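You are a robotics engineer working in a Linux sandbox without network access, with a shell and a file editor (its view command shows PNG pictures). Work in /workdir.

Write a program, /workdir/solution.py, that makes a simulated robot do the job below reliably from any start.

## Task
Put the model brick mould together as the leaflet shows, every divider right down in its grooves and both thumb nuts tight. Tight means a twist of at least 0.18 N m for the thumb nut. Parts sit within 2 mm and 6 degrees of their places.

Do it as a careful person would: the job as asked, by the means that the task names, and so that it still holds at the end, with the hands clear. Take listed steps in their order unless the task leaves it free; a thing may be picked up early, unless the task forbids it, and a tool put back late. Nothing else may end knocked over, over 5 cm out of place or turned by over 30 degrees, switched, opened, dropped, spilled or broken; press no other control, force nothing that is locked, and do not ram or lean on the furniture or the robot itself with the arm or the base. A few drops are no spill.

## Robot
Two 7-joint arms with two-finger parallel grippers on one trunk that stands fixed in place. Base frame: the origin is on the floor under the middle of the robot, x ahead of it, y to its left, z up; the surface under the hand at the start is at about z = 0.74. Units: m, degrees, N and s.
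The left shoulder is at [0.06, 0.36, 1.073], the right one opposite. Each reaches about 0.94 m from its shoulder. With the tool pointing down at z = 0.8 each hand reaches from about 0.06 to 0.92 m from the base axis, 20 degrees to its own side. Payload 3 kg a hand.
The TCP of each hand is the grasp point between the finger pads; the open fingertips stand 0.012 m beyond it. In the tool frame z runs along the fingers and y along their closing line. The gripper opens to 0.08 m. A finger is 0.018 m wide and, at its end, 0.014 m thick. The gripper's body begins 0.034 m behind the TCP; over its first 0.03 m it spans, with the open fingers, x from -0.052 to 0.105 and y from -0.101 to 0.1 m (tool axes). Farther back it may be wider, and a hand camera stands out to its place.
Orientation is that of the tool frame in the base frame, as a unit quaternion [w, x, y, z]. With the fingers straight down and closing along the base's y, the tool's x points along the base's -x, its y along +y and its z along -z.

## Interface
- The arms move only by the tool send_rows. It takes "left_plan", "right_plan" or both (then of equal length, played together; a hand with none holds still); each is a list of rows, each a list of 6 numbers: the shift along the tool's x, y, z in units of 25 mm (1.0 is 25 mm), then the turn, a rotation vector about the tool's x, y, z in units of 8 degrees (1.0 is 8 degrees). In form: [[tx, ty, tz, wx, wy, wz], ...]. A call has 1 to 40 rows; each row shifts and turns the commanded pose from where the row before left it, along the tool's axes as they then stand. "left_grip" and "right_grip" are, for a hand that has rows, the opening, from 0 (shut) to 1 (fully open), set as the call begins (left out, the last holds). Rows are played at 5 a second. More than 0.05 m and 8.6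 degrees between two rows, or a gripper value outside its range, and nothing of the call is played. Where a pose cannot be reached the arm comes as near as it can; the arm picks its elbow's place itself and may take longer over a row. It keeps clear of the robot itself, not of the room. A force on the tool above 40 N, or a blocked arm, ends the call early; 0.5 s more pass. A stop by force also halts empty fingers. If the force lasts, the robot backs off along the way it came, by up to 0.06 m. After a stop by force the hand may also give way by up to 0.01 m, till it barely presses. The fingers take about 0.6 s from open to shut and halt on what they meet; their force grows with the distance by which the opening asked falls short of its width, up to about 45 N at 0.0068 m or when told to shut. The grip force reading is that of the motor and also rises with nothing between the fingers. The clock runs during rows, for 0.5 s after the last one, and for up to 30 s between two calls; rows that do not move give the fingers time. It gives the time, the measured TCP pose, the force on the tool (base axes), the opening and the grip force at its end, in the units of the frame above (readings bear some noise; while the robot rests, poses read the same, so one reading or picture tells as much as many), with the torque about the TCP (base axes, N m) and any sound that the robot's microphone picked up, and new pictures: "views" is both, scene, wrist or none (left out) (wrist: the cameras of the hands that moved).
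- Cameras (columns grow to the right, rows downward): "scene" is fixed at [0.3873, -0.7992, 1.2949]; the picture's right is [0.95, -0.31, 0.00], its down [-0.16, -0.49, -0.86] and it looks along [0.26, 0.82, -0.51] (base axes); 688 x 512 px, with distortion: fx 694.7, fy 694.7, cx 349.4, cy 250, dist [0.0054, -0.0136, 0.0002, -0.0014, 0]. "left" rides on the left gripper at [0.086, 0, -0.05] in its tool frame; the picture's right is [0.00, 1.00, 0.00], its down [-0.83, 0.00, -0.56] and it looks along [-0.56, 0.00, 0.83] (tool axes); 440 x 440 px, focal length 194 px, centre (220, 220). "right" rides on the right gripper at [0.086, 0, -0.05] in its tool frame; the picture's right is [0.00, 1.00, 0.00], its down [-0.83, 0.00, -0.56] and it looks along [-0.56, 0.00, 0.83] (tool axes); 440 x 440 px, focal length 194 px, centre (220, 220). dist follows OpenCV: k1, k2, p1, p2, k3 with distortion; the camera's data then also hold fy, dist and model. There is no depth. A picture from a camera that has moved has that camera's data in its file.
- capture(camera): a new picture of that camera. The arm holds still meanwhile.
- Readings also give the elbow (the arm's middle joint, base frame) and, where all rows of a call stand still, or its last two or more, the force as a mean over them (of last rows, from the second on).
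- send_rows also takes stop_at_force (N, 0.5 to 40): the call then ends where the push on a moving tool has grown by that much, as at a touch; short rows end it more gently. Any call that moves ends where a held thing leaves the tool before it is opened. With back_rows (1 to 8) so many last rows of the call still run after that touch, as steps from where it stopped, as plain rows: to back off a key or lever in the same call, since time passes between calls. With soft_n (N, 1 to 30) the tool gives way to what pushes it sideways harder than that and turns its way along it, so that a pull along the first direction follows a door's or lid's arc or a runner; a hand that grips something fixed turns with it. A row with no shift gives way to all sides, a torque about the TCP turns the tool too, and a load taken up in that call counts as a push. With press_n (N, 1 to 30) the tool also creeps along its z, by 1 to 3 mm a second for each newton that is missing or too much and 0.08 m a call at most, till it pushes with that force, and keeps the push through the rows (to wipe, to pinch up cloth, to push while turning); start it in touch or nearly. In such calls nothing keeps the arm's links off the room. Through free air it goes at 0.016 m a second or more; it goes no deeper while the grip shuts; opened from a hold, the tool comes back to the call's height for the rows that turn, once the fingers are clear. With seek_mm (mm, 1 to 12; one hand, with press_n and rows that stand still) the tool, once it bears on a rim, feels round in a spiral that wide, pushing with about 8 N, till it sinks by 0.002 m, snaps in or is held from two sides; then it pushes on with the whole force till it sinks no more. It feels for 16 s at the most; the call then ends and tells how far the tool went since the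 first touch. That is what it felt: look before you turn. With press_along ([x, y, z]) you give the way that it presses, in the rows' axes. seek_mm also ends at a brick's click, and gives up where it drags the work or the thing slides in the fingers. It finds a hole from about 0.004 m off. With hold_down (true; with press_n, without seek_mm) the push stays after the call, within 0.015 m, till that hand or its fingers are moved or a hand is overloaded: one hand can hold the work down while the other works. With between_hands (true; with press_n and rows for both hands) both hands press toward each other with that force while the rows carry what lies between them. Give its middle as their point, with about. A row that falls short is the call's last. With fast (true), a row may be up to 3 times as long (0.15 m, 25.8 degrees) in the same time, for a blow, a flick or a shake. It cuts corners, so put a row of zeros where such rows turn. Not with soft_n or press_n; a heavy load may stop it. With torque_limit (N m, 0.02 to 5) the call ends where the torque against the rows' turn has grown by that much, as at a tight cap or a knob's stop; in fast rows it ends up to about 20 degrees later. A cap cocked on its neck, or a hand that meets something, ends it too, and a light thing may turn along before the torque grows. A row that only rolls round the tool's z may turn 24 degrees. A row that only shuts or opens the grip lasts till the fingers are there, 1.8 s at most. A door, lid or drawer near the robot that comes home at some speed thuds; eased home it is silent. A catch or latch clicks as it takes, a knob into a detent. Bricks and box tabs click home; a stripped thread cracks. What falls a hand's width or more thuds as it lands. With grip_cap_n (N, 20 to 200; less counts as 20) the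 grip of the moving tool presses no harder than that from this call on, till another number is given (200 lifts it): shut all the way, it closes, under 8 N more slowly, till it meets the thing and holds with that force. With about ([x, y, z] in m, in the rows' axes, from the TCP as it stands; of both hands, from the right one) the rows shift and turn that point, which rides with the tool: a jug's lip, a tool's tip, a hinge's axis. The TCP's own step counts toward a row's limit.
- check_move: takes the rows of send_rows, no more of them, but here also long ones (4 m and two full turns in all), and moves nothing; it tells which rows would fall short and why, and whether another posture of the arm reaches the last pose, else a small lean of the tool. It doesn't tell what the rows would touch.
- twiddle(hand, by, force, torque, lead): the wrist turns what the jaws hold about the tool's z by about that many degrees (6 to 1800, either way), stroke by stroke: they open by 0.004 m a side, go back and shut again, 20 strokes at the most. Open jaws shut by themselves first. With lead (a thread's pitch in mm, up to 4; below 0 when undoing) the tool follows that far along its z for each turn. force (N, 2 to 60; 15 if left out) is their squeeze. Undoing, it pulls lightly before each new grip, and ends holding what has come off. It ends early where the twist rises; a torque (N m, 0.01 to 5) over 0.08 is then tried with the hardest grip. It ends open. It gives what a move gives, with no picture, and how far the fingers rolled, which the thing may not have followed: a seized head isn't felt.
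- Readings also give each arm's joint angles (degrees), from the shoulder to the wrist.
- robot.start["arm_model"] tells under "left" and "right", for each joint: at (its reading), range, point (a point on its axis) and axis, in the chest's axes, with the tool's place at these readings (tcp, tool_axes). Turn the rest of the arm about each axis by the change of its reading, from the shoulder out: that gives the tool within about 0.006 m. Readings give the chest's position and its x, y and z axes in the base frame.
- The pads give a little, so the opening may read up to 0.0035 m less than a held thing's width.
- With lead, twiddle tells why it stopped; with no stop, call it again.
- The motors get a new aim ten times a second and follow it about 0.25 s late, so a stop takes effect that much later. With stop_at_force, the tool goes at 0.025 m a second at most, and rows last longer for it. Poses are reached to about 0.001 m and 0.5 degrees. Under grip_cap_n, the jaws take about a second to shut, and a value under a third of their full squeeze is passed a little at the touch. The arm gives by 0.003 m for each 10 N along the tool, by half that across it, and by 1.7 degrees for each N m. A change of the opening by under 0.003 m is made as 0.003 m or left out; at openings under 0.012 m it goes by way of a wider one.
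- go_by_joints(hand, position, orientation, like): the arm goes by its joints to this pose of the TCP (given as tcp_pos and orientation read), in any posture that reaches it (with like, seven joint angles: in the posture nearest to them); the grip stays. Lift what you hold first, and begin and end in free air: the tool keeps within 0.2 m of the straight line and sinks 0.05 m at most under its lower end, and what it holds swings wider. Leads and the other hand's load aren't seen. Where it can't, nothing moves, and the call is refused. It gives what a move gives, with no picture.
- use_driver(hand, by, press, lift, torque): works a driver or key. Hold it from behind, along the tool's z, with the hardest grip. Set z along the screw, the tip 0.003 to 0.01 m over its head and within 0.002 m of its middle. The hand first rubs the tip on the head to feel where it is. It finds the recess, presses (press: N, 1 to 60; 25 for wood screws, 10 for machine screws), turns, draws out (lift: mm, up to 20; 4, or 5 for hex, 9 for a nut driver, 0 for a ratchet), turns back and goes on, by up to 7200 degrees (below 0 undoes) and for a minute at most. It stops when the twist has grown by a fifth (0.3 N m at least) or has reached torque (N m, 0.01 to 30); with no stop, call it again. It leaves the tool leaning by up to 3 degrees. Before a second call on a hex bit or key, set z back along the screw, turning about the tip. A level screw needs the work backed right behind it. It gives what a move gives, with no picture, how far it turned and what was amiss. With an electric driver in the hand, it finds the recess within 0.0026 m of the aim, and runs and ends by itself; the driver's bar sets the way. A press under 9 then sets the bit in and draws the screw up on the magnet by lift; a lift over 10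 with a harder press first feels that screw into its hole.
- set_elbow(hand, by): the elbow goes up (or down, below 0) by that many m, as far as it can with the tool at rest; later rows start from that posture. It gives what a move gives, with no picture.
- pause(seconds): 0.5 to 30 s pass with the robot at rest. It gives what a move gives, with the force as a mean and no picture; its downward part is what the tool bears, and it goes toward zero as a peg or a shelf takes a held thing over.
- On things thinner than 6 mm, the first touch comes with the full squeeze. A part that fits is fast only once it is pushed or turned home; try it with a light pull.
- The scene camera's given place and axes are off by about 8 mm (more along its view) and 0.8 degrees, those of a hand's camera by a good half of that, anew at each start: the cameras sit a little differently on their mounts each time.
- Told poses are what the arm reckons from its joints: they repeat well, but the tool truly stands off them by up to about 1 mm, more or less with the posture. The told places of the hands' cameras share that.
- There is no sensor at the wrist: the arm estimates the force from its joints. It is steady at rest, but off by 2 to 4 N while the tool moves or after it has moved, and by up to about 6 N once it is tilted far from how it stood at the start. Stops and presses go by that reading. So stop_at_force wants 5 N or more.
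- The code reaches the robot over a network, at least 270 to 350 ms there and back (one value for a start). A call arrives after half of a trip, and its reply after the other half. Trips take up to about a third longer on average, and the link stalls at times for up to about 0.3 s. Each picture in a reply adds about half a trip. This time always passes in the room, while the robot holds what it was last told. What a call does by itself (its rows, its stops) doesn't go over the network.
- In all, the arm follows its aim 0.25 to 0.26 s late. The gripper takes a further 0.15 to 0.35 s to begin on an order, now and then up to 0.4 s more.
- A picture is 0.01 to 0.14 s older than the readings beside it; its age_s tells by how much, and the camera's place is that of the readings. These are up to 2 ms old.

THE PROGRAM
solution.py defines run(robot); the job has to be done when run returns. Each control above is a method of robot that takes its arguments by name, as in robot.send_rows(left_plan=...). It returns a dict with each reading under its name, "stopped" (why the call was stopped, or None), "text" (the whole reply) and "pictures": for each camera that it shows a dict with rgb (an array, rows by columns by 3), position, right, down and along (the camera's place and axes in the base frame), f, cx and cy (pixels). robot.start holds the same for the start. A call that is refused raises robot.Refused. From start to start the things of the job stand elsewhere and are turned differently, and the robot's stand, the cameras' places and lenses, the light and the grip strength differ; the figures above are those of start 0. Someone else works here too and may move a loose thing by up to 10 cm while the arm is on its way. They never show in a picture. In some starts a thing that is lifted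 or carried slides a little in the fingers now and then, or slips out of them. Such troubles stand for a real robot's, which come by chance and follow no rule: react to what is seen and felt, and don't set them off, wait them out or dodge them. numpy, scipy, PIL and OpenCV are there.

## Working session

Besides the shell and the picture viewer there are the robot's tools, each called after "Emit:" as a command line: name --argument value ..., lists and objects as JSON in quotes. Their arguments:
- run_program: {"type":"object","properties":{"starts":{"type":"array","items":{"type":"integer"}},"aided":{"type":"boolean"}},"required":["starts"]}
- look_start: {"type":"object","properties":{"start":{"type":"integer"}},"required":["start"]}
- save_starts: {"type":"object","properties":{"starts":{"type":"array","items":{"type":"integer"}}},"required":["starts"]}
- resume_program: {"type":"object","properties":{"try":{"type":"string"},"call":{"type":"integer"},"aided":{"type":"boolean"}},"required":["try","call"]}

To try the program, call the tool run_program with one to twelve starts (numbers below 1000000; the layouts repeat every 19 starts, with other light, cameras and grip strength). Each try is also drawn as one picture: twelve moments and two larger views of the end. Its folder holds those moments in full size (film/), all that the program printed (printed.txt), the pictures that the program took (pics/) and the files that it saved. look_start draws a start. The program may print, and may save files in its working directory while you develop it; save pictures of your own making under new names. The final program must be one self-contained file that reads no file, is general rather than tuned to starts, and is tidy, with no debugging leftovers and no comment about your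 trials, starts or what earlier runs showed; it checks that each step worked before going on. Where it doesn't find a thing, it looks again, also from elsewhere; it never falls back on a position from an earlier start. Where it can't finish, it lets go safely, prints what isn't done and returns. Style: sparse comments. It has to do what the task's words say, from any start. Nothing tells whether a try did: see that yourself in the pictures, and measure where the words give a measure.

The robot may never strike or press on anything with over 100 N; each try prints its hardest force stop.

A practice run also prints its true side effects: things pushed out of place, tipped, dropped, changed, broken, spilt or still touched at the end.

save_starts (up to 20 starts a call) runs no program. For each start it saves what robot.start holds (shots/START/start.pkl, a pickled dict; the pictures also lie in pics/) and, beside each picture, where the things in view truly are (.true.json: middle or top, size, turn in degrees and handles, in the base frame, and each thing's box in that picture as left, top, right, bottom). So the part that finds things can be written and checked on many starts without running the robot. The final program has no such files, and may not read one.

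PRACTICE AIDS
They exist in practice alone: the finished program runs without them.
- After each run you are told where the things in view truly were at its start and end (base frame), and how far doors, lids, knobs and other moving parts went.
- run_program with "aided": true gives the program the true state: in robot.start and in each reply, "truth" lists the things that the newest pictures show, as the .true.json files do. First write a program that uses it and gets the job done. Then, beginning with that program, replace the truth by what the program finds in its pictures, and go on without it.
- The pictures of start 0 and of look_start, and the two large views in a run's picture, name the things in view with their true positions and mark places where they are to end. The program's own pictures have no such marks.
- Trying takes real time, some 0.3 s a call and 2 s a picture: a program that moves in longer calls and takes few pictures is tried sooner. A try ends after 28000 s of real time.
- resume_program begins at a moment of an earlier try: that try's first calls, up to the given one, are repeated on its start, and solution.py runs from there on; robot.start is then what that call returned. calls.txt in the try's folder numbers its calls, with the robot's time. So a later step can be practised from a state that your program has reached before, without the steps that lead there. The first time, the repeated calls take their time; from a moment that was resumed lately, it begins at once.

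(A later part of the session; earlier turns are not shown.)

View /workdir/m1.png

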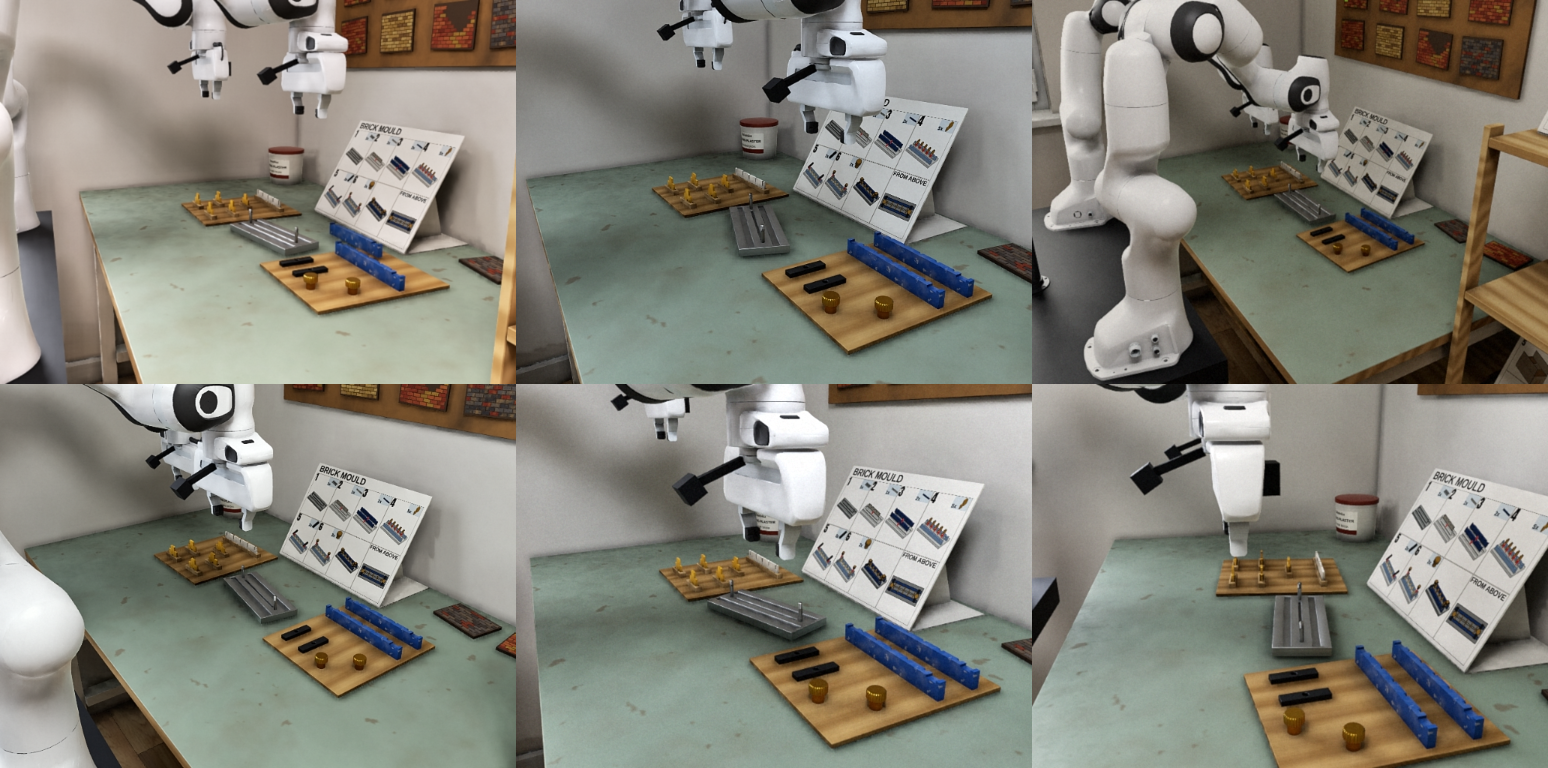

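```bash
cd /workdir; ls; ls src dev; wc -l src/*.py; cat dev/mk.sh; cat src/a_geo.py src/b_shape.py
```

```text
__pycache__
dev
m1.png
m2.png
m3.png
pics
runs
shots
solution.py
src
src_v1
start0
tab.py
dev:
base.py
c1.py
c2.py
c3.py
c4.py
cal.pkl
cal1.py
cal2.py
cal3.py
cal4.py
cal8.pkl
calls.py
col.py
col8.pkl
d8.py
dbg.py
e1.py
e2.py
e3.py
e4.py
e5.py
e6.py
e7.py
ed.py
logio.py
mk.sh
mont.py
rec.py
rect.py
s1.py
s12.pkl
s2.py
s3.py
s4.py
s5.py
s6.py
s7.pkl
s7.py
st.py
st1.py
st2.py
st3.py
st4.py
st5.py
st6.py
t1.py
t2.py
t3.py
t4.py
t5.py
t6.py
t7.py
t8.py
t9.py
track.py
v1.py
viz.py

src:
a_geo.py
b_shape.py
c_view.py
d_find.py
e_arm.py
f_plan.py
g_job.py
   59 src/a_geo.py
  211 src/b_shape.py
  297 src/c_view.py
  214 src/d_find.py
  125 src/e_arm.py
  143 src/f_plan.py
  526 src/g_job.py
 1575 total
#!/bin/bash
# mk.sh extra-files: builds solution.py from src plus dev extras
cd /workdir; cat src/*.py "$@" > solution.py; python3 -m py_compile solution.py
"""Assembles the model brick mould. Lengths in mm, angles in degrees, poses as 4x4 matrices."""
import collections
import functools
import itertools

import cv2
import numpy as np
from scipy.spatial.transform import Rotation

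norm = np.linalg.norm


def frame(R=np.eye(3), p=(0, 0, 0)):
    T = np.eye(4)
    T[:3, :3], T[:3, 3] = R, p
    return T


def shift(x=0.0, y=0.0, z=0.0):
    return frame(p=(x, y, z))


def turn(axis, angle):
    return frame(Rotation.from_euler(axis, angle, degrees=True).as_matrix())


def twist(v):
    return frame(Rotation.from_rotvec(v[3:], degrees=True).as_matrix(), v[:3])


def untwist(T):
    return np.r_[T[:3, 3], Rotation.from_matrix(T[:3, :3]).as_rotvec(degrees=True)]


def inv(T):
    return frame(T[:3, :3].T, -T[:3, :3].T @ T[:3, 3])


def apply(T, X):
    return np.asarray(X, float) @ T[:3, :3].T + T[:3, 3]


def wrap(angle):
    return (angle + 180) % 360 - 180


def heading(T):
    return np.degrees(np.arctan2(T[1, 0], T[0, 0]))


def slant(T):
    return np.degrees(np.arccos(np.clip(T[2, 2], -1, 1)))


def upright(x, y, z, yaw):
    return shift(x, y, z) @ turn('z', yaw)


DOWN = turn('y', 180)


# ---------------------------------------------------------------- shapes

def box(length, width, z0, z1, x=0.0, y=0.0):
    return np.array([[x - length / 2, y - width / 2, z0], [x + length / 2, y + width / 2, z1]])


def corners(b):
    return np.array(list(itertools.product(*b.T)))


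class Shape:
    """Boxes less cuts, with upright posts (x, y, radius, z0, z1) and bores of the same form."""
    tint = None

    def __init__(self, solids=(), cuts=(), posts=(), bores=(), pitch=2.0):
        self.posts, self.pitch = list(posts), pitch
        self.boxes, samples = [], []
        if solids:
            samples += self._carve(list(solids), list(cuts))
        for sense, group in ((1, posts), (-1, bores)):
            for x, y, r, z0, z1 in group:
                for z, up in ((z0, -1), (z1, 1)):
                    for a in np.linspace(0, 2 * np.pi, max(12, int(6.3 * r / pitch)), endpoint=False):
                        out = np.array([np.cos(a), np.sin(a), 0])
                        samples.append((out * r + [x, y, z], [-out[1], out[0], 0], out * sense, [0, 0, up], 1))
        self.points, self.along, self.face_a, self.face_b, self.convex = (
            np.array(c, float) for c in zip(*samples))
        cores = [box(r * k, r * m, z0, z1, x, y) for x, y, r, z0, z1 in posts
                 for k, m in ((1.9, 0.6), (1.41, 1.41), (0.6, 1.9))]
        self.boxes = np.array(self.boxes + cores)
        self.bounds = np.array([self.points.min(0), self.points.max(0)])
        self.middle, self.corners = self.bounds.mean(0), corners(self.bounds)

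    def _carve(self, solids, cuts):
        grid = [np.unique(np.round([b[:, k] for b in solids + cuts], 3)) for k in range(3)]
        mids = np.stack(np.meshgrid(*[(g[1:] + g[:-1]) / 2 for g in grid], indexing='ij'), -1)
        inside = lambda b: ((mids > b[0]) & (mids < b[1])).all(-1)
        full = np.any([inside(b) for b in solids], 0)
        for b in cuts:
            full &= ~inside(b)
        left = full.copy()
        while left.any():
            lo = np.argwhere(left)[0]
            hi = lo + 1
            for k in range(3):
                while hi[k] < full.shape[k] and full[tuple(
                        slice(lo[m], hi[m] + (m == k)) for m in range(3))].all():
                    hi[k] += 1
            left[tuple(slice(a, b) for a, b in zip(lo, hi))] = False
            self.boxes.append([[grid[k][i[k]] for k in range(3)] for i in (lo, hi)])
        samples, axes = [], np.eye(3)
        for k in range(3):
            a, b = (k + 1) % 3, (k + 2) % 3
            cells = np.pad(full, 1).transpose(k, a, b)
            for i, j in itertools.product(range(len(grid[a])), range(len(grid[b]))):
                quads = [tuple(q.ravel()) for q in cells[1:-1, i:i + 2, j:j + 2]]
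                start = 0
                for quad, run in itertools.groupby(quads):
                    end = start + len(list(run))
                    lo, hi, start = grid[k][start], grid[k][end], end
                    if sum(quad) % 2 == 0:
                        continue
                    convex = sum(quad) == 1
                    odd = quad.index(convex)
                    side = np.array([1 - 2 * (odd // 2), 1 - 2 * (odd % 2)]) * (1 if convex else -1)
                    n = max(2, int((hi - lo) / self.pitch))
                    for t in lo + (np.arange(n) + 0.5) * (hi - lo) / n:
                        samples.append((axes[k] * t + axes[a] * grid[a][i] + axes[b] * grid[b][j],
                                        axes[k], axes[a] * side[0], axes[b] * side[1], convex))
        return samples

    def edges(self, eye):
        """Edge points facing the eye, their direction, and the outward direction of outline points."""
        ray = eye - self.points
        ray /= norm(ray, axis=1, keepdims=True)
        a, b = (ray * self.face_a).sum(1), (ray * self.face_b).sum(1)
        keep = np.where(self.convex > 0, np.maximum(a, b), np.minimum(a, b)) > 0.03
        points, along = [self.points[keep]], [self.along[keep]]
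        out, rim = [(self.face_a + self.face_b)[keep] / 1.414], [(np.minimum(a, b) < 0.03)[keep]]
        for x, y, r, z0, z1 in self.posts:
            d = eye[:2] - (x, y)
            if norm(d) > 1.5 * r:
                z = np.arange(z0 + 1, z1 - 0.9, self.pitch / 2)
                for sign in (-1, 1):
                    angle = np.arctan2(d[1], d[0]) + sign * np.arccos(r / norm(d))
                    n = np.tile([np.cos(angle), np.sin(angle), 0], (len(z), 1))
                    points.append(n * r + np.c_[0 * z + x, 0 * z + y, z])
                    along.append(np.tile([0.0, 0, 1], (len(z), 1)))
                    out.append(n)
                    rim.append(np.ones(len(z), bool))
        return tuple(np.concatenate(c) for c in (points, along, out, rim))


def hidden(eye, points, boxes):
    """Which of the points lie behind or in one of the boxes, seen from the eye."""
    d = points - eye
    d[np.abs(d) < 1e-9] = 1e-9
    t0, t1 = ((boxes[None, :, k] - eye) / d[:, None] for k in (0, 1))
    near, far = np.minimum(t0, t1).max(2), np.maximum(t0, t1).min(2)
    return ((near < far) & (near < 1) & (far > 0)).any(1)


def depth(points, boxes):
    """How far each point lies outside the boxes; negative inside."""
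    middle, half = boxes.mean(1), (boxes[:, 1] - boxes[:, 0]) / 2
    return (np.abs(points[:, None] - middle) - half).max(2).min(1)


def clearance(some, others, enough=10.0):
    """The least gap between two groups of placed shapes, counted up to `enough`."""
    for (a, A), (b, B) in itertools.product(some, others):
        T = inv(B) @ A
        pairs = ((a, b, T), (b, a, inv(T)))
        spans = [(apply(R, s.corners), t.bounds) for s, t, R in pairs]
        if max(np.maximum(c.min(0) - hi, lo - c.max(0)).max() for c, (lo, hi) in spans) < enough:
            enough = min(enough, *(depth(apply(R, s.points), t.boxes).min() for s, t, R in pairs))
    return enough


class Part(Shape):
    """A pinch is (closing axis, width, how far the fingertips pass the contact, contact points).

    The first pinch is the one to fit the part with. `entry` is the height over its seat at which the
    part first meets its guides; `twins` are the turns that leave it unchanged.
    """

    def __init__(self, name, tint, entry, pinches, twins=(), **body):
        super().__init__(**body)
        self.name, self.tint, self.entry, self.pinches = name, tint, entry, pinches
        self.twins = [self.about_middle(T) for T in (np.eye(4), *twins)]
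        size = self.bounds[1] - self.bounds[0]
        self.rests = [T for T in RESTS if abs(T[2, :3]) @ size < 50]
        self.lever = np.sqrt(size @ size - size ** 2) / 2
        X = np.random.default_rng(0).uniform(self.bounds[0] - 6, self.bounds[1] + 6, (4000, 3))
        d = depth(X, self.boxes)
        self.core, self.shell = X[d < -0.5][:70] - self.middle, X[(d > 3) & (d < 6)][:70] - self.middle

    def about_middle(self, T):
        return shift(*self.middle) @ T @ shift(*-self.middle)


TABLE = 740.0
DECK = 16.0
SLOTS = (-76.0, -38.0, 0.0, 38.0, 76.0)
STUDS = (-98.0, 98.0)
HALF = turn('z', 180)
RESTS = [turn('x', a) for a in (0, 90, 180, 270)] + [turn('y', a) for a in (90, 270)]

PLATE = Shape([box(240, 100, 0, 16)],
              [box(173, 7, 12, 16)] + [box(230, 15, 12, 16, y=y) for y in (-25, 25)],
              [(x, 0, 3.9, 16, 54) for x in STUDS], pitch=3.0)
BOARD = Shape([box(290, 250, 0, 8)], pitch=8.0)
PLATE.tint, BOARD.tint = 'grey', 'wood'
DESK = Shape([box(3000, 3000, -100, 0)], pitch=1000.0)
LEAFLET = Shape([box(30, 430, 0, 330, x=15)], pitch=8.0)

SPINE = Part('spine', 'grey', 5,
             [(1, 4, 8, [(x, 0, 22) for x in (0, -19, 19, -48, 48)]),
              (1, 4, 7, [(x, 0, 7) for x in (0, -55, 55)]),
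              (2, 29, 6, [(x, 0, 14.5) for x in (-19, 19, -57, 57)])],
             [HALF], solids=[box(169, 4, 0, 29)], cuts=[box(4.8, 4, 16.5, 29, x) for x in SLOTS])
RAIL = Part('rail', 'blue', 5,
            [(1, 12, 7, [(x, 0, 23.5) for x in (0, -19, 19, -48, 48)]),
             (1, 12, 7, [(x, 0, 5.5) for x in (0, -55, 55)]),
             (2, 29, 6, [(x, 0, 14.5) for x in (0, -30, 30, -60, 60)])],
            solids=[box(226, 12, 0, 29)],
            cuts=[box(4.8, 4, 0, 29, x, 4) for x in SLOTS] + [box(19, 12, 25, 29, x) for x in (-97.3, 97.3)])
DIVIDER = Part('divider', 'gold', 24,
               [(0, 20, 6, [(0, 0, 32)]), (0, 45, 6, [(0, 0, 9), (0, 0, 17)]), (2, 39, 6, [(0, 0, 19.5)]),
                (1, 4, 6, [(0, 0, 32), (-15, 0, 10), (15, 0, 10)])],
               [HALF], solids=[box(45, 4, 0, 24), box(20, 4, 24, 39)], cuts=[box(4.7, 4, 0, 12.5)], pitch=1.2)
BAR = Part('bar', 'black', 18,
           [(0, 74, 3.5, [(0, 0, 4.5)]), (1, 18, 6, [(x, 0, 4.5) for x in (0, -24, 24)]),
            (2, 9, 6, [(x, 0, 4.5) for x in (0, -24, 24)])],
           [HALF, turn('x', 180), turn('y', 180)],
           solids=[box(74, 18, 0, 9)], bores=[(0, 0, 4.7, 0, 9)], pitch=1.5)
NUT = Part('nut', 'gold', 9,
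           [(1, 25.4, 7, [(0, 0, 20.5)]), (1, 18, 6, [(0, 0, 4)]), (2, 27, 6, [(0, 0, 13.5)])],
           [turn('z', a) for a in range(30, 360, 30)],
           posts=[(0, 0, 9, 0, 14), (0, 0, 12.7, 14, 27)], pitch=1.5)
PARTS = (SPINE, RAIL, DIVIDER, BAR, NUT)
HOLDERS = {DIVIDER: Shape([box(60, 14, -2, 10)]), SPINE: Shape([box(184, 14, -2, 10)])}

SEATS = ([(SPINE, shift(z=11.2))]
         + [(RAIL, T @ shift(0, -25, 11.2)) for T in (np.eye(4), HALF)]
         + [(DIVIDER, upright(x, 0, DECK, 90)) for x in SLOTS]
         + [(BAR, upright(x, 0, 36.2, 90)) for x in STUDS]
         + [(NUT, shift(x, 0, 45.2)) for x in STUDS])

FINGER = Shape([box(18, 14, -9, 12, y=7), box(20, 19, -20, -9, y=12.5), box(22, 22, -34, -20, y=16)], pitch=3.0)
PALM = Shape([box(87, 202, -110, -34, x=-8.5), box(70, 56, -80, -34, x=70), box(110, 110, -270, -110)], pitch=10.0)


class Thing:
    """A shape at a pose that is kept up to date; it unpacks like a (shape, pose) pair."""

    def __init__(self, shape, pose):
        self.shape, self.pose = shape, pose

    def __iter__(self):
        return iter((self.shape, self.pose))

    @property
    def middle(self):
        return apply(self.pose, self.shape.middle)


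def hand_at(pose, gap):
    return [(PALM, pose)] + [(FINGER, pose @ T @ shift(y=gap / 2)) for T in (np.eye(4), HALF)]
```

```bash
cd /workdir; cat src/c_view.py
```

```text
# ---------------------------------------------------------------- pictures

MOUNT = shift(86, 0, -50) @ turn('y', -34.2) @ turn('z', 90)


def ramp(x, a, b):
    return np.clip((x - a) / (b - a), 0, 1)


def hand_boxes(gap):
    g = gap / 2
    return np.array([[[-60, -105, -120], [36, 105, -33]]] + [
        np.sort(np.array([[-x, s * (g + y0), z0], [x, s * (g + y1), z1]]), 0) for s in (-1, 1)
        for x, y0, y1, z0, z1 in ((9.6, 0, 16, -9, 12), (11, 4, 24, -20, -6), (12, 6, 28, -40, -17))])


class View:
    """One picture of a hand camera. `tool` is the hand's pose as the camera's data give it, `hand` as corrected by `drift`."""

    def __init__(self, arm, picture):
        self.arm, self.gap, self.reading, self.rgb = arm, arm.gap, arm.pose, picture['rgb']
        axes = np.array([picture[k] for k in ('right', 'down', 'along')]).T
        told = frame(Rotation.from_matrix(axes).as_matrix(), np.array(picture['position']) * 1000)
        self.told = told @ inv(MOUNT)
        self.f, self.centre = picture['f'], np.array([picture['cx'], picture['cy']]) - 0.5
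        self.smooth = cv2.GaussianBlur(self.rgb.astype(np.float32), (0, 0), 0.6)
        self.size = np.array(self.rgb.shape[1::-1])
        self.drift, self.load = np.eye(4), []

    @property
    def tool(self):
        return shift(z=-self.arm.bias) @ shift(*self.arm.skew[:3]) @ self.told @ shift(*self.arm.skew[3:])

    @property
    def hand(self):
        return self.tool @ self.drift

    @property
    def camera(self):
        return self.hand @ self.arm.mount

    def tints(self):
        """For each material, how much each pixel looks like it. The table's colour is the reference."""
        light = np.log(cv2.GaussianBlur(self.rgb.astype(np.float32), (0, 0), 1.0) + 4) - self.arm.table_colour
        red, blue = light[..., 0] - light[..., 1], light[..., 2] - light[..., 1]
        bright = light[..., 1] - np.median(light[:270, :, 1])
        warm = ramp(red - blue, 0.2, 0.4)
        t = {'gold': ramp(-blue - red / 4 + bright / 4, 0.4, 0.62), 'blue': ramp(blue, 0.2, 0.36)}
        t['black'] = ramp(3 * (red + blue) - bright, 1.0, 1.5) * ramp(blue - red, 0.35, 0.2)
        t['grey'] = ramp(red + blue / 4, 0.04, 0.09) * (1 - warm) * (1 - t['blue']) * ramp(bright, -1.3, -0.8)
        t['grey'] = cv2.morphologyEx(t['grey'], cv2.MORPH_OPEN, np.ones((3, 3)))
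        t['wood'], t['mould'] = np.maximum(warm, t['blue']), np.max(list(t.values()), 0)
        return {k: v.astype(np.float32) for k, v in t.items()}

    def covered(self, things):
        """The pixels on which these placed boxes fall."""
        mask = np.zeros(self.size[::-1], np.uint8)
        for boxes, pose in things:
            for b in boxes:
                uv = np.clip(self.project(apply(pose, corners(b))), -5000, 5000)
                cv2.fillConvexPoly(mask, cv2.convexHull(uv.round().astype(np.int32)), 1)
        return cv2.dilate(mask, np.ones((5, 5), np.uint8)) > 0

    def blind(self):
        mask = self.covered([(hand_boxes(self.gap)[1:], self.hand)])
        mask[int(self.project(apply(self.hand, [36, 0, -33]))[1]):] = True
        mask[0] = mask[:, 0] = mask[:, -1] = True
        return mask

    def project(self, X):
        q = apply(inv(self.camera), X)
        return q[..., :2] / np.maximum(q[..., 2:], 1.0) * self.f + self.centre

    def rays(self, uv):
        uv = np.asarray(uv, float)
        return np.concatenate([(uv - self.centre) / self.f, np.ones(uv.shape[:-1] + (1,))], -1) @ self.camera[:3, :3].T

    def ground(self, uv, z):
        eye, d = self.camera[:3, 3], self.rays(uv)
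        return eye + d * (z - eye[2]) / np.minimum(d[..., 2:], -1e-3)

    def behind(self, X, boxes, pose):
        """Which of the points lie behind these placed boxes."""
        eye, points = apply(inv(pose), self.camera[:3, 3]), apply(inv(pose), X)
        found = hidden(eye, points, np.array([[boxes.min((0, 1)), boxes.max((0, 1))]]))
        found[found] = hidden(eye, points[found], boxes)
        return found

    def sees(self, X, own, others):
        """Which points are in the picture and unhidden. Other things may touch them without hiding them."""
        eye, uv = self.camera[:3, 3], self.project(X)
        ok = ((uv > 4) & (uv < self.size - 5)).all(1) & (apply(inv(self.camera), X)[:, 2] > 15)
        nearer = X + 2.5 * (eye - X) / norm(eye - X, axis=1, keepdims=True)
        others = [*others, *((s, self.hand @ T) for s, T in self.load)]
        for boxes, pose, P in [(hand_boxes(self.gap), self.hand, X), (*own, X)] + [(s.boxes, T, nearer) for s, T in others]:
            ok[ok] = ~self.behind(P[ok], boxes, pose)
        return ok

    def shows(self, uv, things):
        """Which of the pixels fall on one of the things."""
        far = self.camera[:3, 3] + 800 * self.rays(uv)
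        return np.any([self.behind(far, shape.boxes, pose) for shape, pose in things], 0)

    def outline(self, shape, pose, others=()):
        """Visible edge points: place, pixel, outward normal, whether on the outline, and weight."""
        eye = self.camera[:3, 3]
        points, along, out, rim = shape.edges(apply(inv(pose), eye))
        ok = self.sees(apply(pose, points + 0.25 * out), (shape.boxes, pose), others)
        points, along, out, rim = points[ok], along[ok], out[ok], rim[ok]
        uv = self.project(apply(pose, points))
        t = self.project(apply(pose, points + 0.1 * along)) - uv
        length = norm(t, axis=1) * 10 * shape.pitch
        n = np.c_[-t[:, 1], t[:, 0]] / (norm(t, axis=1, keepdims=True) + 1e-9)
        n *= np.where(((self.project(apply(pose, points + 0.1 * out)) - uv) * n).sum(1) < 0, -1, 1)[:, None]
        ok = length > 0.4
        return apply(pose, points[ok]), uv[ok], n[ok], rim[ok], np.minimum(length[ok], 3.0) / 3.0

    def profiles(self, image, uv, n, offsets):
        t = np.c_[-n[:, 1], n[:, 0]]
        total = 0
        for s in (-1.0, 0.0, 1.0):
            at = (uv + s * t)[:, None] + offsets[None, :, None] * n[:, None]
            total = total + cv2.remap(image, at.astype(np.float32), None, cv2.INTER_CUBIC, borderMode=cv2.BORDER_REPLICATE)
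        return total.reshape(len(uv), len(offsets), -1) / 3

    def slopes(self, uv, n, reach):
        """Contrast along each normal in half-pixel steps, and where it peaks."""
        offsets = np.arange(-reach - 1, reach + 1.01, 0.5)
        p = self.profiles(self.smooth, uv, n, offsets)
        slope = norm(p[:, 2:] - p[:, :-2], axis=2)
        mid = slope[:, 1:-1]
        return offsets[2:-2], slope, mid * ((mid >= slope[:, :-2]) & (mid > slope[:, 2:]))

    def snap_to_edges(self, uv, n, reach):
        """Offset along n to the most likely edge, and that edge's contrast."""
        offsets, slope, peaks = self.slopes(uv, n, reach)
        k = (np.minimum(peaks, 20 + peaks / 4) * np.exp(-(offsets / reach) ** 2)).argmax(1)
        rows = np.arange(len(uv))
        a, b, c = (slope[rows, k + i] for i in range(3))
        return offsets[k] + np.clip(0.25 * (a - c) / np.minimum(a - 2 * b + c, -1e-6), -0.25, 0.25), peaks[rows, k]

    def merits(self, uv, n, rim, tint, reach):
        """How well each offset along n suits as an edge, and on the outline as the border of the tint."""
        offsets, _, peaks = self.slopes(uv, n, reach)
        bell = np.exp(-(offsets[:, None] - offsets) ** 2 / 1.3).astype(np.float32)
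        edge = (ramp(peaks, 4, 18)[:, :, None] * bell).max(1)
        t = self.profiles(self.tints[tint], uv, n, np.arange(-reach - 3, reach + 3.01, 0.5))[..., 0]
        border = (t[:, :-12] + t[:, 3:-9] - t[:, 9:-3] - t[:, 12:]) / 2
        return edge - 0.4 + rim[:, None] * (border - 0.25)

    def pull(self, X, n):
        """Pixels along n for each mm that X moves."""
        q = apply(inv(self.camera), X)
        g = np.c_[n, -(n * q[:, :2]).sum(1) / q[:, 2]] * self.f / q[:, 2:]
        return g @ self.camera[:3, :3].T


def jacobian(g, X, pose):
    """Change of the pixel offsets when the points X ride on a small twist of `pose`."""
    g = g @ pose[:3, :3]
    return np.c_[g, np.cross(apply(inv(pose), X), g) * np.pi / 180]


def trust(offset, contrast, reach):
    return ramp(contrast, 4, 16) / (1 + (offset / (0.3 * reach)) ** 2) ** 2 * (2 / reach) ** 2


def pad_edges(view):
    """Edges of the black finger pads: place in the base frame, pixel, outward normal."""
    g, rows = view.gap / 2, []
    for s in (-1, 1):
        rows += [(9.3, s * (g + 9.4), z, 0, s, 0) for z in np.arange(-2, 9.5, 1.5)]
        rows += [(9.3, s * (g + y), 11.0, 0, 0, 1) for y in range(2, 8)]
        rows += [(-8.8, s * (g + y), -3.7, 0, 0, -1) for y in range(2, 7)]
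    points, out = np.hsplit(np.array(rows), 2)
    pixel = lambda X: view.project(apply(view.hand, X))
    uv = pixel(points)
    t = pixel(points + 0.1 * np.cross(out, [1, 0, 0])) - uv
    n = np.c_[-t[:, 1], t[:, 0]] / norm(t, axis=1, keepdims=True)
    return apply(view.hand, points), uv, n * np.sign(((pixel(points + 0.1 * out) - uv) * n).sum(1))[:, None]


def lookup(image, uv):
    flat = uv.reshape(-1, uv.shape[-2], 2).astype(np.float32)
    return cv2.remap(image, flat, None, cv2.INTER_LINEAR, borderMode=cv2.BORDER_REPLICATE).reshape(uv.shape[:-1])


def rough_mount(view):
    """Moves the camera on its mount until the finger pads fall where the picture shows them."""
    light = np.log(view.smooth.mean(2) + 20)
    for span, step, side in ((14, 1.0, 2.0), (1.5, 0.25, 1.2)):
        moves = np.array(list(itertools.product(np.arange(-span, span + 0.01, step), repeat=3)))
        X, _, n = pad_edges(view)
        uv = view.project(X[None] - (moves @ view.hand[:3, :3].T)[:, None])
        score = np.clip(lookup(light, uv + side * n) - lookup(light, uv - side * n), -0.5, 1.2).mean(1)
        view.arm.mount = shift(*moves[score.argmax()]) @ view.arm.mount


def match_readings(views):
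    """Finds the offsets, in the base and in the tool frame, between the camera's told place and the arm's."""
    A = np.vstack([np.c_[np.eye(3), view.tool[:3, :3]] for view in views] + [0.05 * np.eye(6)])
    b = np.concatenate([(view.reading - view.tool)[:3, 3] for view in views] + [np.zeros(6)])
    views[0].arm.skew += np.linalg.lstsq(A, b, rcond=None)[0]


def calibrate(views, plate):
    """Fits camera mount and plate pose together to the plate's and the pads' edges."""
    arm, start = views[0].arm, plate
    sigma = np.r_[50, 50, 2, 0.03, 0.03, 20, [6] * 3, [0.6] * 3, ([0.3] * 3 + [0.02] * 3) * len(views)]
    for reach in (8, 8, 6, 6, 4, 4, 3, 3, 2, 2, 2, 2):
        state = np.concatenate([untwist(inv(start) @ plate), untwist(inv(MOUNT) @ arm.mount)]
                               + [untwist(v.drift) for v in views])
        H, b = np.diag(sigma ** -2.0), -state / sigma ** 2
        for i, view in enumerate(views):
            X, uv, n, _, share = view.outline(PLATE, plate)
            offset, contrast = view.snap_to_edges(uv, n, reach)
            g, weight = view.pull(X, n), share * trust(offset, contrast, reach)
            J = np.zeros((len(X), len(b)))
            J[:, :6], J[:, 6:12] = jacobian(g, X, plate), -jacobian(g, X, view.camera)
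            J[:, 12 + 6 * i:18 + 6 * i] = -jacobian(g, X, view.hand)
            H, b = H + J.T @ (J * weight[:, None]), b + J.T @ (weight * offset)
            X, uv, n = pad_edges(view)
            offset, contrast = view.snap_to_edges(uv, n, 3)
            weight = np.clip((contrast - 8) / 12, 0, 1) / (1 + offset ** 2) ** 2
            J = -jacobian(view.pull(X, n), X, view.camera)
            H[6:12, 6:12] += J.T @ (J * weight[:, None])
            b[6:12] += J.T @ (weight * offset)
        d = np.linalg.solve(H, b)
        plate, arm.mount = plate @ twist(d[:6]), arm.mount @ twist(d[6:12])
        for i, view in enumerate(views):
            view.drift = view.drift @ twist(d[12 + 6 * i:18 + 6 * i])
    return plate


def anneal(score, samples, spread, rng, rounds=6):
    """Random search: the best samples breed with ever less spread. Gives the best one and its score."""
    for k in range(rounds):
        value = score(samples, k)
        best = samples[np.argsort(-value)[:24]]
        samples = np.repeat(best, 20, 0)
        samples[1:] += rng.normal(size=samples[1:].shape) * spread * 0.62 ** k
    return best[0], value.max()


Fit = collections.namedtuple('Fit', 'pose evidence quality')


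def align(views, pieces, pose, others, pivot, sigma, sweeps=(12, 5)):
    """Fits the pose of a rigid group of shapes to the pictures.

    `sigma` is the doubt about that pose, as a twist of the frame `pivot`. Each sweep searches so many
    pixels wide; least squares on the nearest edges then gives the last tenths.
    """
    sigma, local, state = np.array(sigma, float), inv(pivot) @ pose, np.zeros(6)
    rng = np.random.default_rng(1)

    def gather(reach, sweep):
        here = pivot @ twist(state)
        group = [(shape, here @ local @ T) for shape, T in pieces]
        rows = [(np.zeros((1, 6)), np.zeros((1, 4 * reach + 1 if sweep else 2)), [1e-6])]
        for view, (k, (shape, T)) in itertools.product(views, enumerate(group)):
            X, uv, n, rim, share = view.outline(shape, T, [*group[:k], *group[k + 1:], *others])
            if not len(X):
                continue
            J = jacobian(view.pull(X, n), X, here)
            if sweep:
                rim[rim] = ~view.shows((uv + 2 * n)[rim], [(s, S) for s, S in (*group, *others) if s.tint == shape.tint])
                rows.append((J, view.merits(uv, n, rim, shape.tint, reach), share))
            else:
                rows.append((J, np.array(view.snap_to_edges(uv, n, reach)).T, share))
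        return [np.concatenate(c) for c in zip(*rows)]

    for reach in sweeps:
        J, merit, share = gather(reach, True)
        some = rng.choice(len(J), 500, p=share / share.sum())
        J, merit = J[some].astype(np.float32), merit[some]
        blurred = [cv2.blur(merit, (w, 1)) for w in (reach | 1, reach // 2 | 1, 3)] + [merit] * 3

        def score(d, level):
            at = np.clip(d.astype(np.float32) @ J.T * 2 + 2 * reach + 0.5, 0, 4 * reach).astype(int)
            return blurred[level][np.arange(500), at].mean(1) - 0.012 * (((state + d) / sigma) ** 2).sum(1)

        spread = np.minimum(sigma, reach / (np.abs(J).mean(0) + 1e-6) / 3)
        first = np.r_[np.zeros((1, 6)), rng.normal(size=(1500, 6)) * spread * 1.2]
        state = untwist(twist(state) @ twist(anneal(score, first, spread / 2, rng)[0]))
    for reach in (2.5, 2, 2):
        J, found, share = gather(reach, False)
        weight = share * trust(*found.T, reach)
        step = np.linalg.solve(np.diag(sigma ** -2) + J.T @ (J * weight[:, None]),
                               J.T @ (weight * found[:, 0]) - state / sigma ** 2)
        state = untwist(twist(state) @ twist(step))
    _, merit, share = gather(2, True)
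    return Fit(pivot @ twist(state) @ local, share @ merit[:, 4], share @ merit[:, 4] / (share.sum() + 5))
```

```bash
cd /workdir; cat src/d_find.py src/e_arm.py
```

```text
# ---------------------------------------------------------------- finding things

def lattice(lo, hi, step):
    return np.stack(np.meshgrid(*[np.arange(a, b + 1e-6, step) for a, b in zip(lo, hi)], indexing='ij'), -1)


def plan_view(views, tint, z):
    """The tint laid flat on the height z in cells of 4 mm, from -1 to 1, and 0 where it wasn't seen."""
    X = lattice((380, -720, z), (1100, 720, z), 4)[:, :, 0]
    total, count = np.zeros((2, *X.shape[:2]), np.float32)
    for view in views:
        uv = view.project(X)
        seen = lookup(view.blind.astype(np.float32), uv) == 0
        total, count = total + seen * (2 * lookup(view.tints[tint], uv) - 1), count + seen
    return X, total / np.maximum(count, 1)


def match_flat(X, picture, template, yaws, allowed):
    """The best place for a template, given as a function of its own x and y."""
    cells, best = lattice((-220, -220, 0), (220, 220, 0), 4)[:, :, 0], (-1, None)
    for yaw in yaws:
        kernel = template(*np.moveaxis(apply(turn('z', -yaw), cells), -1, 0)[:2]).astype(np.float32)
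        kernel /= 2 * np.where(kernel > 0, (kernel > 0).sum(), (kernel < 0).sum())
        score = cv2.filter2D(picture, -1, kernel, borderType=cv2.BORDER_CONSTANT) * allowed
        k = np.unravel_index(score.argmax(), score.shape)
        if score[k] > best[0]:
            best = score[k], upright(*X[k][:2], TABLE, yaw)
    return best


def find_slab(views, shape, tint, near, radius):
    """Score and rough pose of a flat rectangular thing."""
    X, picture = plan_view(views, tint, TABLE + shape.boxes[0, 1, 2] * 0.75)

    def template(x, y):
        out = np.maximum(abs(x) - shape.bounds[1, 0], abs(y) - shape.bounds[1, 1])
        return 1.0 * ((out < 0) & (out > -45)) - ((out > 0) & (out < 20))

    return match_flat(X, picture, template, range(-180, 0, 2), norm(X[..., :2] - near[:2], axis=2) < radius)


def find_leaflet(views, plate):
    """Pose of the leaflet's leaning face, from the line where it stands on the table."""
    X, picture = plan_view(views, 'grey', TABLE)

    def template(x, y):
        return ((abs(y) < 200) & (x > -22) & (x < 34)) * np.sign(x + 0.01) - ((abs(abs(y) - 225) < 15) & (abs(x - 10) < 10))

    score, foot = match_flat(X, picture, template, range(-20, 21, 2), X[..., 0] > plate[0, 3] + 90)
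    return score, foot @ shift(-4) @ turn('y', 34)


def occupancy(views, pixels, tint, known):
    """How far the pictures agree that the points seen at these pixels are filled with the tint."""
    total = count = 0
    for view, uv in zip(views, pixels):
        t = view.tints[tint]
        t = np.where(view.covered([(s.boxes, T) for s, T in known if isinstance(s, Part)]), np.maximum(t, 0.4), t)
        t = np.where(view.covered([(s.boxes, T) for s, T in known if s.tint == tint]), 0.35, t)
        seen = lookup(view.blind.astype(np.float32), uv) == 0
        total, count = total + seen * lookup(np.log(t + 0.1), uv), count + seen
    return np.exp((total - 0.7 * np.maximum(3 - count, 0)) / np.maximum(count, 3)) - 0.1


def nearest_rest(shape, pose):
    """The same pose laid level on the nearest face, and the angle to it."""
    angle, k = min((slant(pose @ inv(T)), k) for k, T in enumerate(shape.rests))
    R = turn('z', heading(pose @ inv(shape.rests[k]))) @ shape.rests[k]
    return shift(*apply(pose, shape.middle)) @ R @ shift(*-shape.middle), angle


def apart(shape, A, B, foot=False):
    """The greatest way that a point of the part, or of its foot's middle line, goes between two poses."""
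    X = [[0, 0, 0], [0, 0, 27]] if shape is NUT else shape.corners * [1, not foot, not foot]
    return norm(apply(A, X) - apply(B, X), axis=1).max()


def lowest(shape, pose):
    return apply(pose, shape.points)[:, 2].min()


def floor_under(shape, pose, others):
    """Height of the level surface that the part would come to rest on."""
    X, level = apply(pose, shape.points[::3]), TABLE
    for other, T in others:
        if slant(T) < 3 and other is not DESK:
            P = apply(inv(T), X)[:, None, :2]
            under = ((P > other.boxes[:, 0, :2]) & (P < other.boxes[:, 1, :2])).all(2).sum(0) > 3
            tops = other.boxes[under, 1, 2] + T[2, 3]
            level = max([level, *tops[tops < max(X[:, 2].min() + 5, TABLE + 19 * (other in (BOARD, PLATE)))]])
    return level


def lies_level(shape, pose, others):
    tilt = nearest_rest(shape, pose)[1]
    return (in_holder(shape, pose) or tilt < 1.5) and abs(lowest(shape, pose) - floor_under(shape, pose, others)) < 3.5


def in_holder(shape, pose):
    return shape in HOLDERS and slant(pose) < 10 and abs(pose[2, 3] - TABLE - 10) < 5


def refine(views, shape, pose, others, doubt, level):
    """Fits a part at rest: level on a face, or leaning anyhow."""
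    if level:
        pose = nearest_rest(shape, pose)[0]
        pose = shift(z=floor_under(shape, pose, others) - lowest(shape, pose)) @ pose
        pose = shift(z=2 * in_holder(shape, pose)) @ pose
        lean = 1.0 if in_holder(shape, pose) else 0.1
        pivot = shift(*apply(pose, shape.middle))
        sigma = [doubt, doubt, 0.7, lean, lean / 4, np.degrees(doubt / max(shape.lever))]
        pivot = pivot @ turn('z', heading(pose))
    else:
        pivot, sigma = pose @ shift(*shape.middle), np.r_[[doubt] * 3, np.degrees(doubt / shape.lever)]
    if in_holder(shape, pose):
        others = [*others, (HOLDERS[shape], pose)]
    fit = align(views, [(shape, np.eye(4))], pose, others, pivot, sigma)
    if shape is NUT and 10 < slant(fit.pose) < 170:
        return fit._replace(pose=fit.pose @ turn('z', np.degrees(np.arctan2(fit.pose[2, 1], fit.pose[2, 0]))))
    return fit


def guesses(shape, X, filled, seeds, near=None):
    """For each face that it may lie on, the pose in which the shape best fills the occupied cells."""
    rng, top, found = np.random.default_rng(2), np.array(filled.shape) - 1, []
    step, spread = X[1, 0, 0, 0] - X[0, 0, 0, 0], np.r_[4, 4, 3, np.minimum(np.degrees(5 / shape.lever), 10)]
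    spread[:2] += shape.lever.max() / 15
    for rest in shape.rests:
        def rotations(q):
            return Rotation.from_euler('z', q[:, 6:], degrees=True).as_matrix() @ rest[:3, :3] @ Rotation.from_rotvec(
                q[:, 3:6], degrees=True).as_matrix()

        def score(q, _):
            R = rotations(q)
            P = np.einsum('nij,mj->nmi', R, np.r_[shape.core, shape.shell]) + q[:, None, :3]
            at = np.rint((P - X[0, 0, 0]) / step).astype(int)
            value = filled[tuple(np.moveaxis(np.clip(at, 0, top), -1, 0))] * (at[..., 2] >= 0)
            tilt = np.degrees(np.arccos(np.clip(R[:, 2] @ rest[2, :3], -1, 1)))
            away = 0 if near is None else norm(q[:, :3] - near, axis=1) > 25
            return value[:, :len(shape.core)].mean(1) - 0.7 * value[:, len(shape.core):].mean(1) - 0.002 * tilt - away

        first = np.c_[seeds[rng.integers(len(seeds), size=1500)], np.zeros((1500, 3)), rng.uniform(0, 360, 1500)]
        q, value = anneal(score, first, np.r_[spread, 0], rng, 7)
        found.append((value, frame(rotations(q[None])[0], q[:3]) @ shift(*-shape.middle)))
    return sorted(found, key=lambda f: -f[0])


def best_reading(views, shape, poses, others, doubt):
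    """The best supported of these poses; a part more likely stands upright or lies level than leans."""
    fits = []
    for pose in poses:
        fit = refine(views, shape, pose, others, doubt, True)
        fits.append((fit.evidence * (1.1 if slant(fit.pose) < 10 else 1), fit))
        if nearest_rest(shape, pose)[1] > 3 or fit.quality < 0.6:
            fit = refine(views, shape, pose, others, doubt, False)
            fits.append((fit.evidence * 0.85, fit))
    return max(fits, key=lambda f: f[0])[1]


def flips(shape, pose):
    """The poses that fill nearly the same box but are told apart by the part's details."""
    size, turns = shape.bounds[1] - shape.bounds[0], [np.eye(4)]
    for R in Rotation.create_group('O').as_matrix():
        T = shape.about_middle(frame(R))
        if abs(abs(R) @ size - size).max() < 7 and not any(
                np.allclose(T, S @ twin, atol=1e-6) for S in turns for twin in shape.twins):
            turns.append(T)
    return [pose @ T for T in turns]


def plausible(shape, pose, others):
    """Whether a part could rest so: neither in mid-air nor inside something."""
    core = apply(pose, shape.core + shape.middle)
    inside = max((depth(apply(inv(T), core), s.boxes) < 0.5).mean() for s, T in others if s not in HOLDERS.values())
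    printed = shape.tint == 'grey' and clearance([(shape, pose)], [(s, T) for s, T in others if s is LEAFLET]) < 10
    return inside < 0.3 and not printed and clearance([(shape, pose)], others) < 4


def find_parts(views, shapes, centre, radius, known, count):
    """Up to so many parts of these shapes of one tint about the centre, apart from the known things."""
    X = lattice((*(centre[:2] - radius), TABLE + 1), (*(centre[:2] + radius), TABLE + 78), 2.5)
    pixels, found = [view.project(X).astype(np.float32) for view in views], []
    open_ = np.all([apply(inv(T), X)[..., 0] < -3 for s, T in known if s is LEAFLET] + [X[..., 2] > 0], 0)
    for _ in range(count + 2):
        filled = occupancy(views, pixels, shapes[0].tint, known) * open_
        seeds = X[filled > 0.6]
        if len(found) == count or len(seeds) < 10:
            break
        options = {shape: guesses(shape, X, filled, seeds) for shape in shapes}
        shape = max(shapes, key=lambda s: options[s][0][0])
        top, spot = options[shape][0][0], apply(options[shape][0][1], shape.middle)
        if top < 0.38:
            break
        readings = []
        for shape in shapes:
            if len(shapes) > 1:
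                options[shape] = guesses(shape, X, filled, seeds[np.argsort(norm(seeds - spot, axis=1))[:300]], spot)
            poses = [pose for k, (value, pose) in enumerate(options[shape])
                     if value > 0.6 * top and (k < 3 or slant(pose) < 30)]
            if poses:
                fit = best_reading(views, shape, poses, known, 3)
                readings.append((best_reading(views, shape, flips(shape, fit.pose), known, 2), shape))
        some = filled > 0.2
        open_[some] &= norm(X[some] - spot, axis=1) > 15
        if readings:
            fit, shape = max(readings, key=lambda r: r[0].evidence)
            note('found', shape.name, apply(fit.pose, shape.middle), '%.0f hull %.2f q %.2f' % (slant(fit.pose), top, fit.quality))  # dbg
            open_[some] &= depth(apply(inv(fit.pose), X[some]), shape.bounds[None]) > 4
            if fit.quality > 0.33 and plausible(shape, fit.pose, known):
                found.append(Thing(shape, fit.pose))
                known = [*known, found[-1]]
    return found


# ---------------------------------------------------------------- arms

ROW = np.array([25, 25, 25, 8, 8, 8.0])


class Setback(Exception):
    """A step didn't work; the job looks again and goes on."""


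class Arm:
    """Rows count from the pose last commanded, so the arm keeps that pose as `aim`.

    `load` is the part in the fingers, with its pose in the hand's frame.
    """

    def __init__(self, robot, name):
        self.robot, self.name = robot, name
        self.side = 1 if name == 'left' else -1
        self.shoulder = np.array([60.0, 360 * self.side, 1073])
        self.home = shift(430, 480 * self.side, 1000) @ DOWN
        self.mount, self.skew, self.bias, self.table_colour = MOUNT, np.zeros(6), 0.0, None
        self.load = self.grasp = None
        self.read(robot.start)
        self.aim = self.pose

    def read(self, reply):
        w, *xyz = reply[self.name + '_orientation']
        place = np.array(reply[self.name + '_tcp_pos']) * 1000 - [0, 0, self.bias]
        self.pose = frame(Rotation.from_quat([*xyz, w]).as_matrix(), place)
        self.gap = reply[self.name + '_finger_gap'] * 1000
        self.reply = reply
        return reply

    def holds(self, width):
        return max(width - 3.6, 1.5) < self.gap < width + 2

    def middle_yaw(self, T):
        d = T[:3, 3] - 207 * T[:3, 2] - self.shoulder
        return np.degrees(np.arctan2(d[1], d[0])) - 45 * self.side

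    def posture(self, T):
        """Place, yaw within the wrist's range, and lean about the yawed x and y."""
        up = T @ DOWN
        axis = np.cross([0, 0, 1], up[:3, 2])
        lean = axis / max(norm(axis), 1e-9) * slant(up)
        middle = self.middle_yaw(T)
        yaw = middle + wrap(heading(twist(np.r_[0, 0, 0, -lean]) @ up) - middle)
        return np.r_[T[:3, 3], yaw, apply(turn('z', -yaw), lean)[:2]]

    def slack(self, T):
        """How many mm of reach are left at this pose; negative beyond the wrist's range, too."""
        d = T[:3, 3] - 207 * T[:3, 2] - self.shoulder
        a = d @ T[:3, 2]
        wrist = 155 - abs(self.posture(T)[3] - self.middle_yaw(T))
        return min(719.4 - np.hypot(a, norm(d - a * T[:3, 2]) - 88), 2 * wrist, 260 + self.side * T[1, 3])

    def route(self, start, *goals, step=40):
        poses = [start]
        for goal in goals:
            a, b = self.posture(poses[-1]), self.posture(goal)
            n = int(max(1, np.ceil(norm((b - a)[:3]) / step), np.ceil((abs(b - a)[3] + norm((b - a)[4:])) / 8)))
            poses += [upright(*q[:4]) @ twist(np.r_[0, 0, 0, q[4:], 0]) @ DOWN for q in np.linspace(a, b, n + 1)[1:]]
        return poses[1:]

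    def rows(self, poses):
        return {self.name + '_plan': [(untwist(inv(a) @ b) / ROW).tolist() for a, b in zip([self.aim] + poses, poses)]}

    def can_follow(self, *goals):
        poses = self.route(self.aim, *goals, step=400)
        poses = poses[::-1][::-(-len(poses) // 40)][::-1]
        reply = self.robot.check_move(**self.rows(poses))
        note('check', self.name, reply['text'][:150].replace('\n', '|'))  # dbg
        return not any('fall short' in key for key in reply)

    def play(self, poses, grip=None, **options):
        """Sends the hand through these poses. True if nothing stopped it."""
        if grip is not None:
            options[self.name + '_grip'] = float(np.clip(grip / 80, 0, 1))
        for i in range(0, len(poses), 40):
            part = poses[i:i + 40]
            reply = self.read(self.robot.send_rows(**self.rows(part), **options))
            self.aim = part[-1]
            if reply['stopped'] or 'press_n' in options or norm((self.pose - self.aim)[:3, 3]) > 8:
                note('  stop', self.name, reply['time'], (self.pose - self.aim)[:3, 3], reply[self.name + '_ft_force'], self.gap, str(reply['stopped'])[:90])  # dbg
                self.aim = self.pose
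            if self.load and not self.holds(self.grasp.width):
                raise Setback(f'the {self.load.shape.name} slipped out of the fingers')
            if reply['stopped']:
                return False
        return True

    def go(self, *goals, step=40, **options):
        poses = self.route(self.aim, *goals, step=step)
        return self.play(poses + poses[-1:], **options)

    def move(self, *goals, **options):
        if not self.go(*goals, **options):
            raise Setback(f'the {self.name} hand met something')

    def feel(self, goal, step=1.5, force=7):
        """Goes slowly and ends at a touch. Gives the way that was left."""
        self.go(goal, step=step, stop_at_force=force)
        return norm((self.pose - goal)[:3, 3])

    def grip(self, opening):
        self.play([self.aim] * 3, grip=opening)

    def let_go(self, opening):
        self.load = None
        self.grip(opening)

    def look(self, free=True):
        view = View(self, self.robot.capture(camera=self.name)['pictures'][self.name])
        view.tag, view.truth = self.robot.count, self.robot.truth  # dbg
        if free:
            self.aim = view.tool
        return view


def viewpoint(target, yaw, distance, pitch=0.0):
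    """The hand pose whose camera looks at the target from that distance."""
    camera = upright(*target, yaw) @ DOWN @ turn('y', pitch) @ frame(MOUNT[:3, :3])
    return camera @ shift(z=-distance) @ inv(MOUNT)
```

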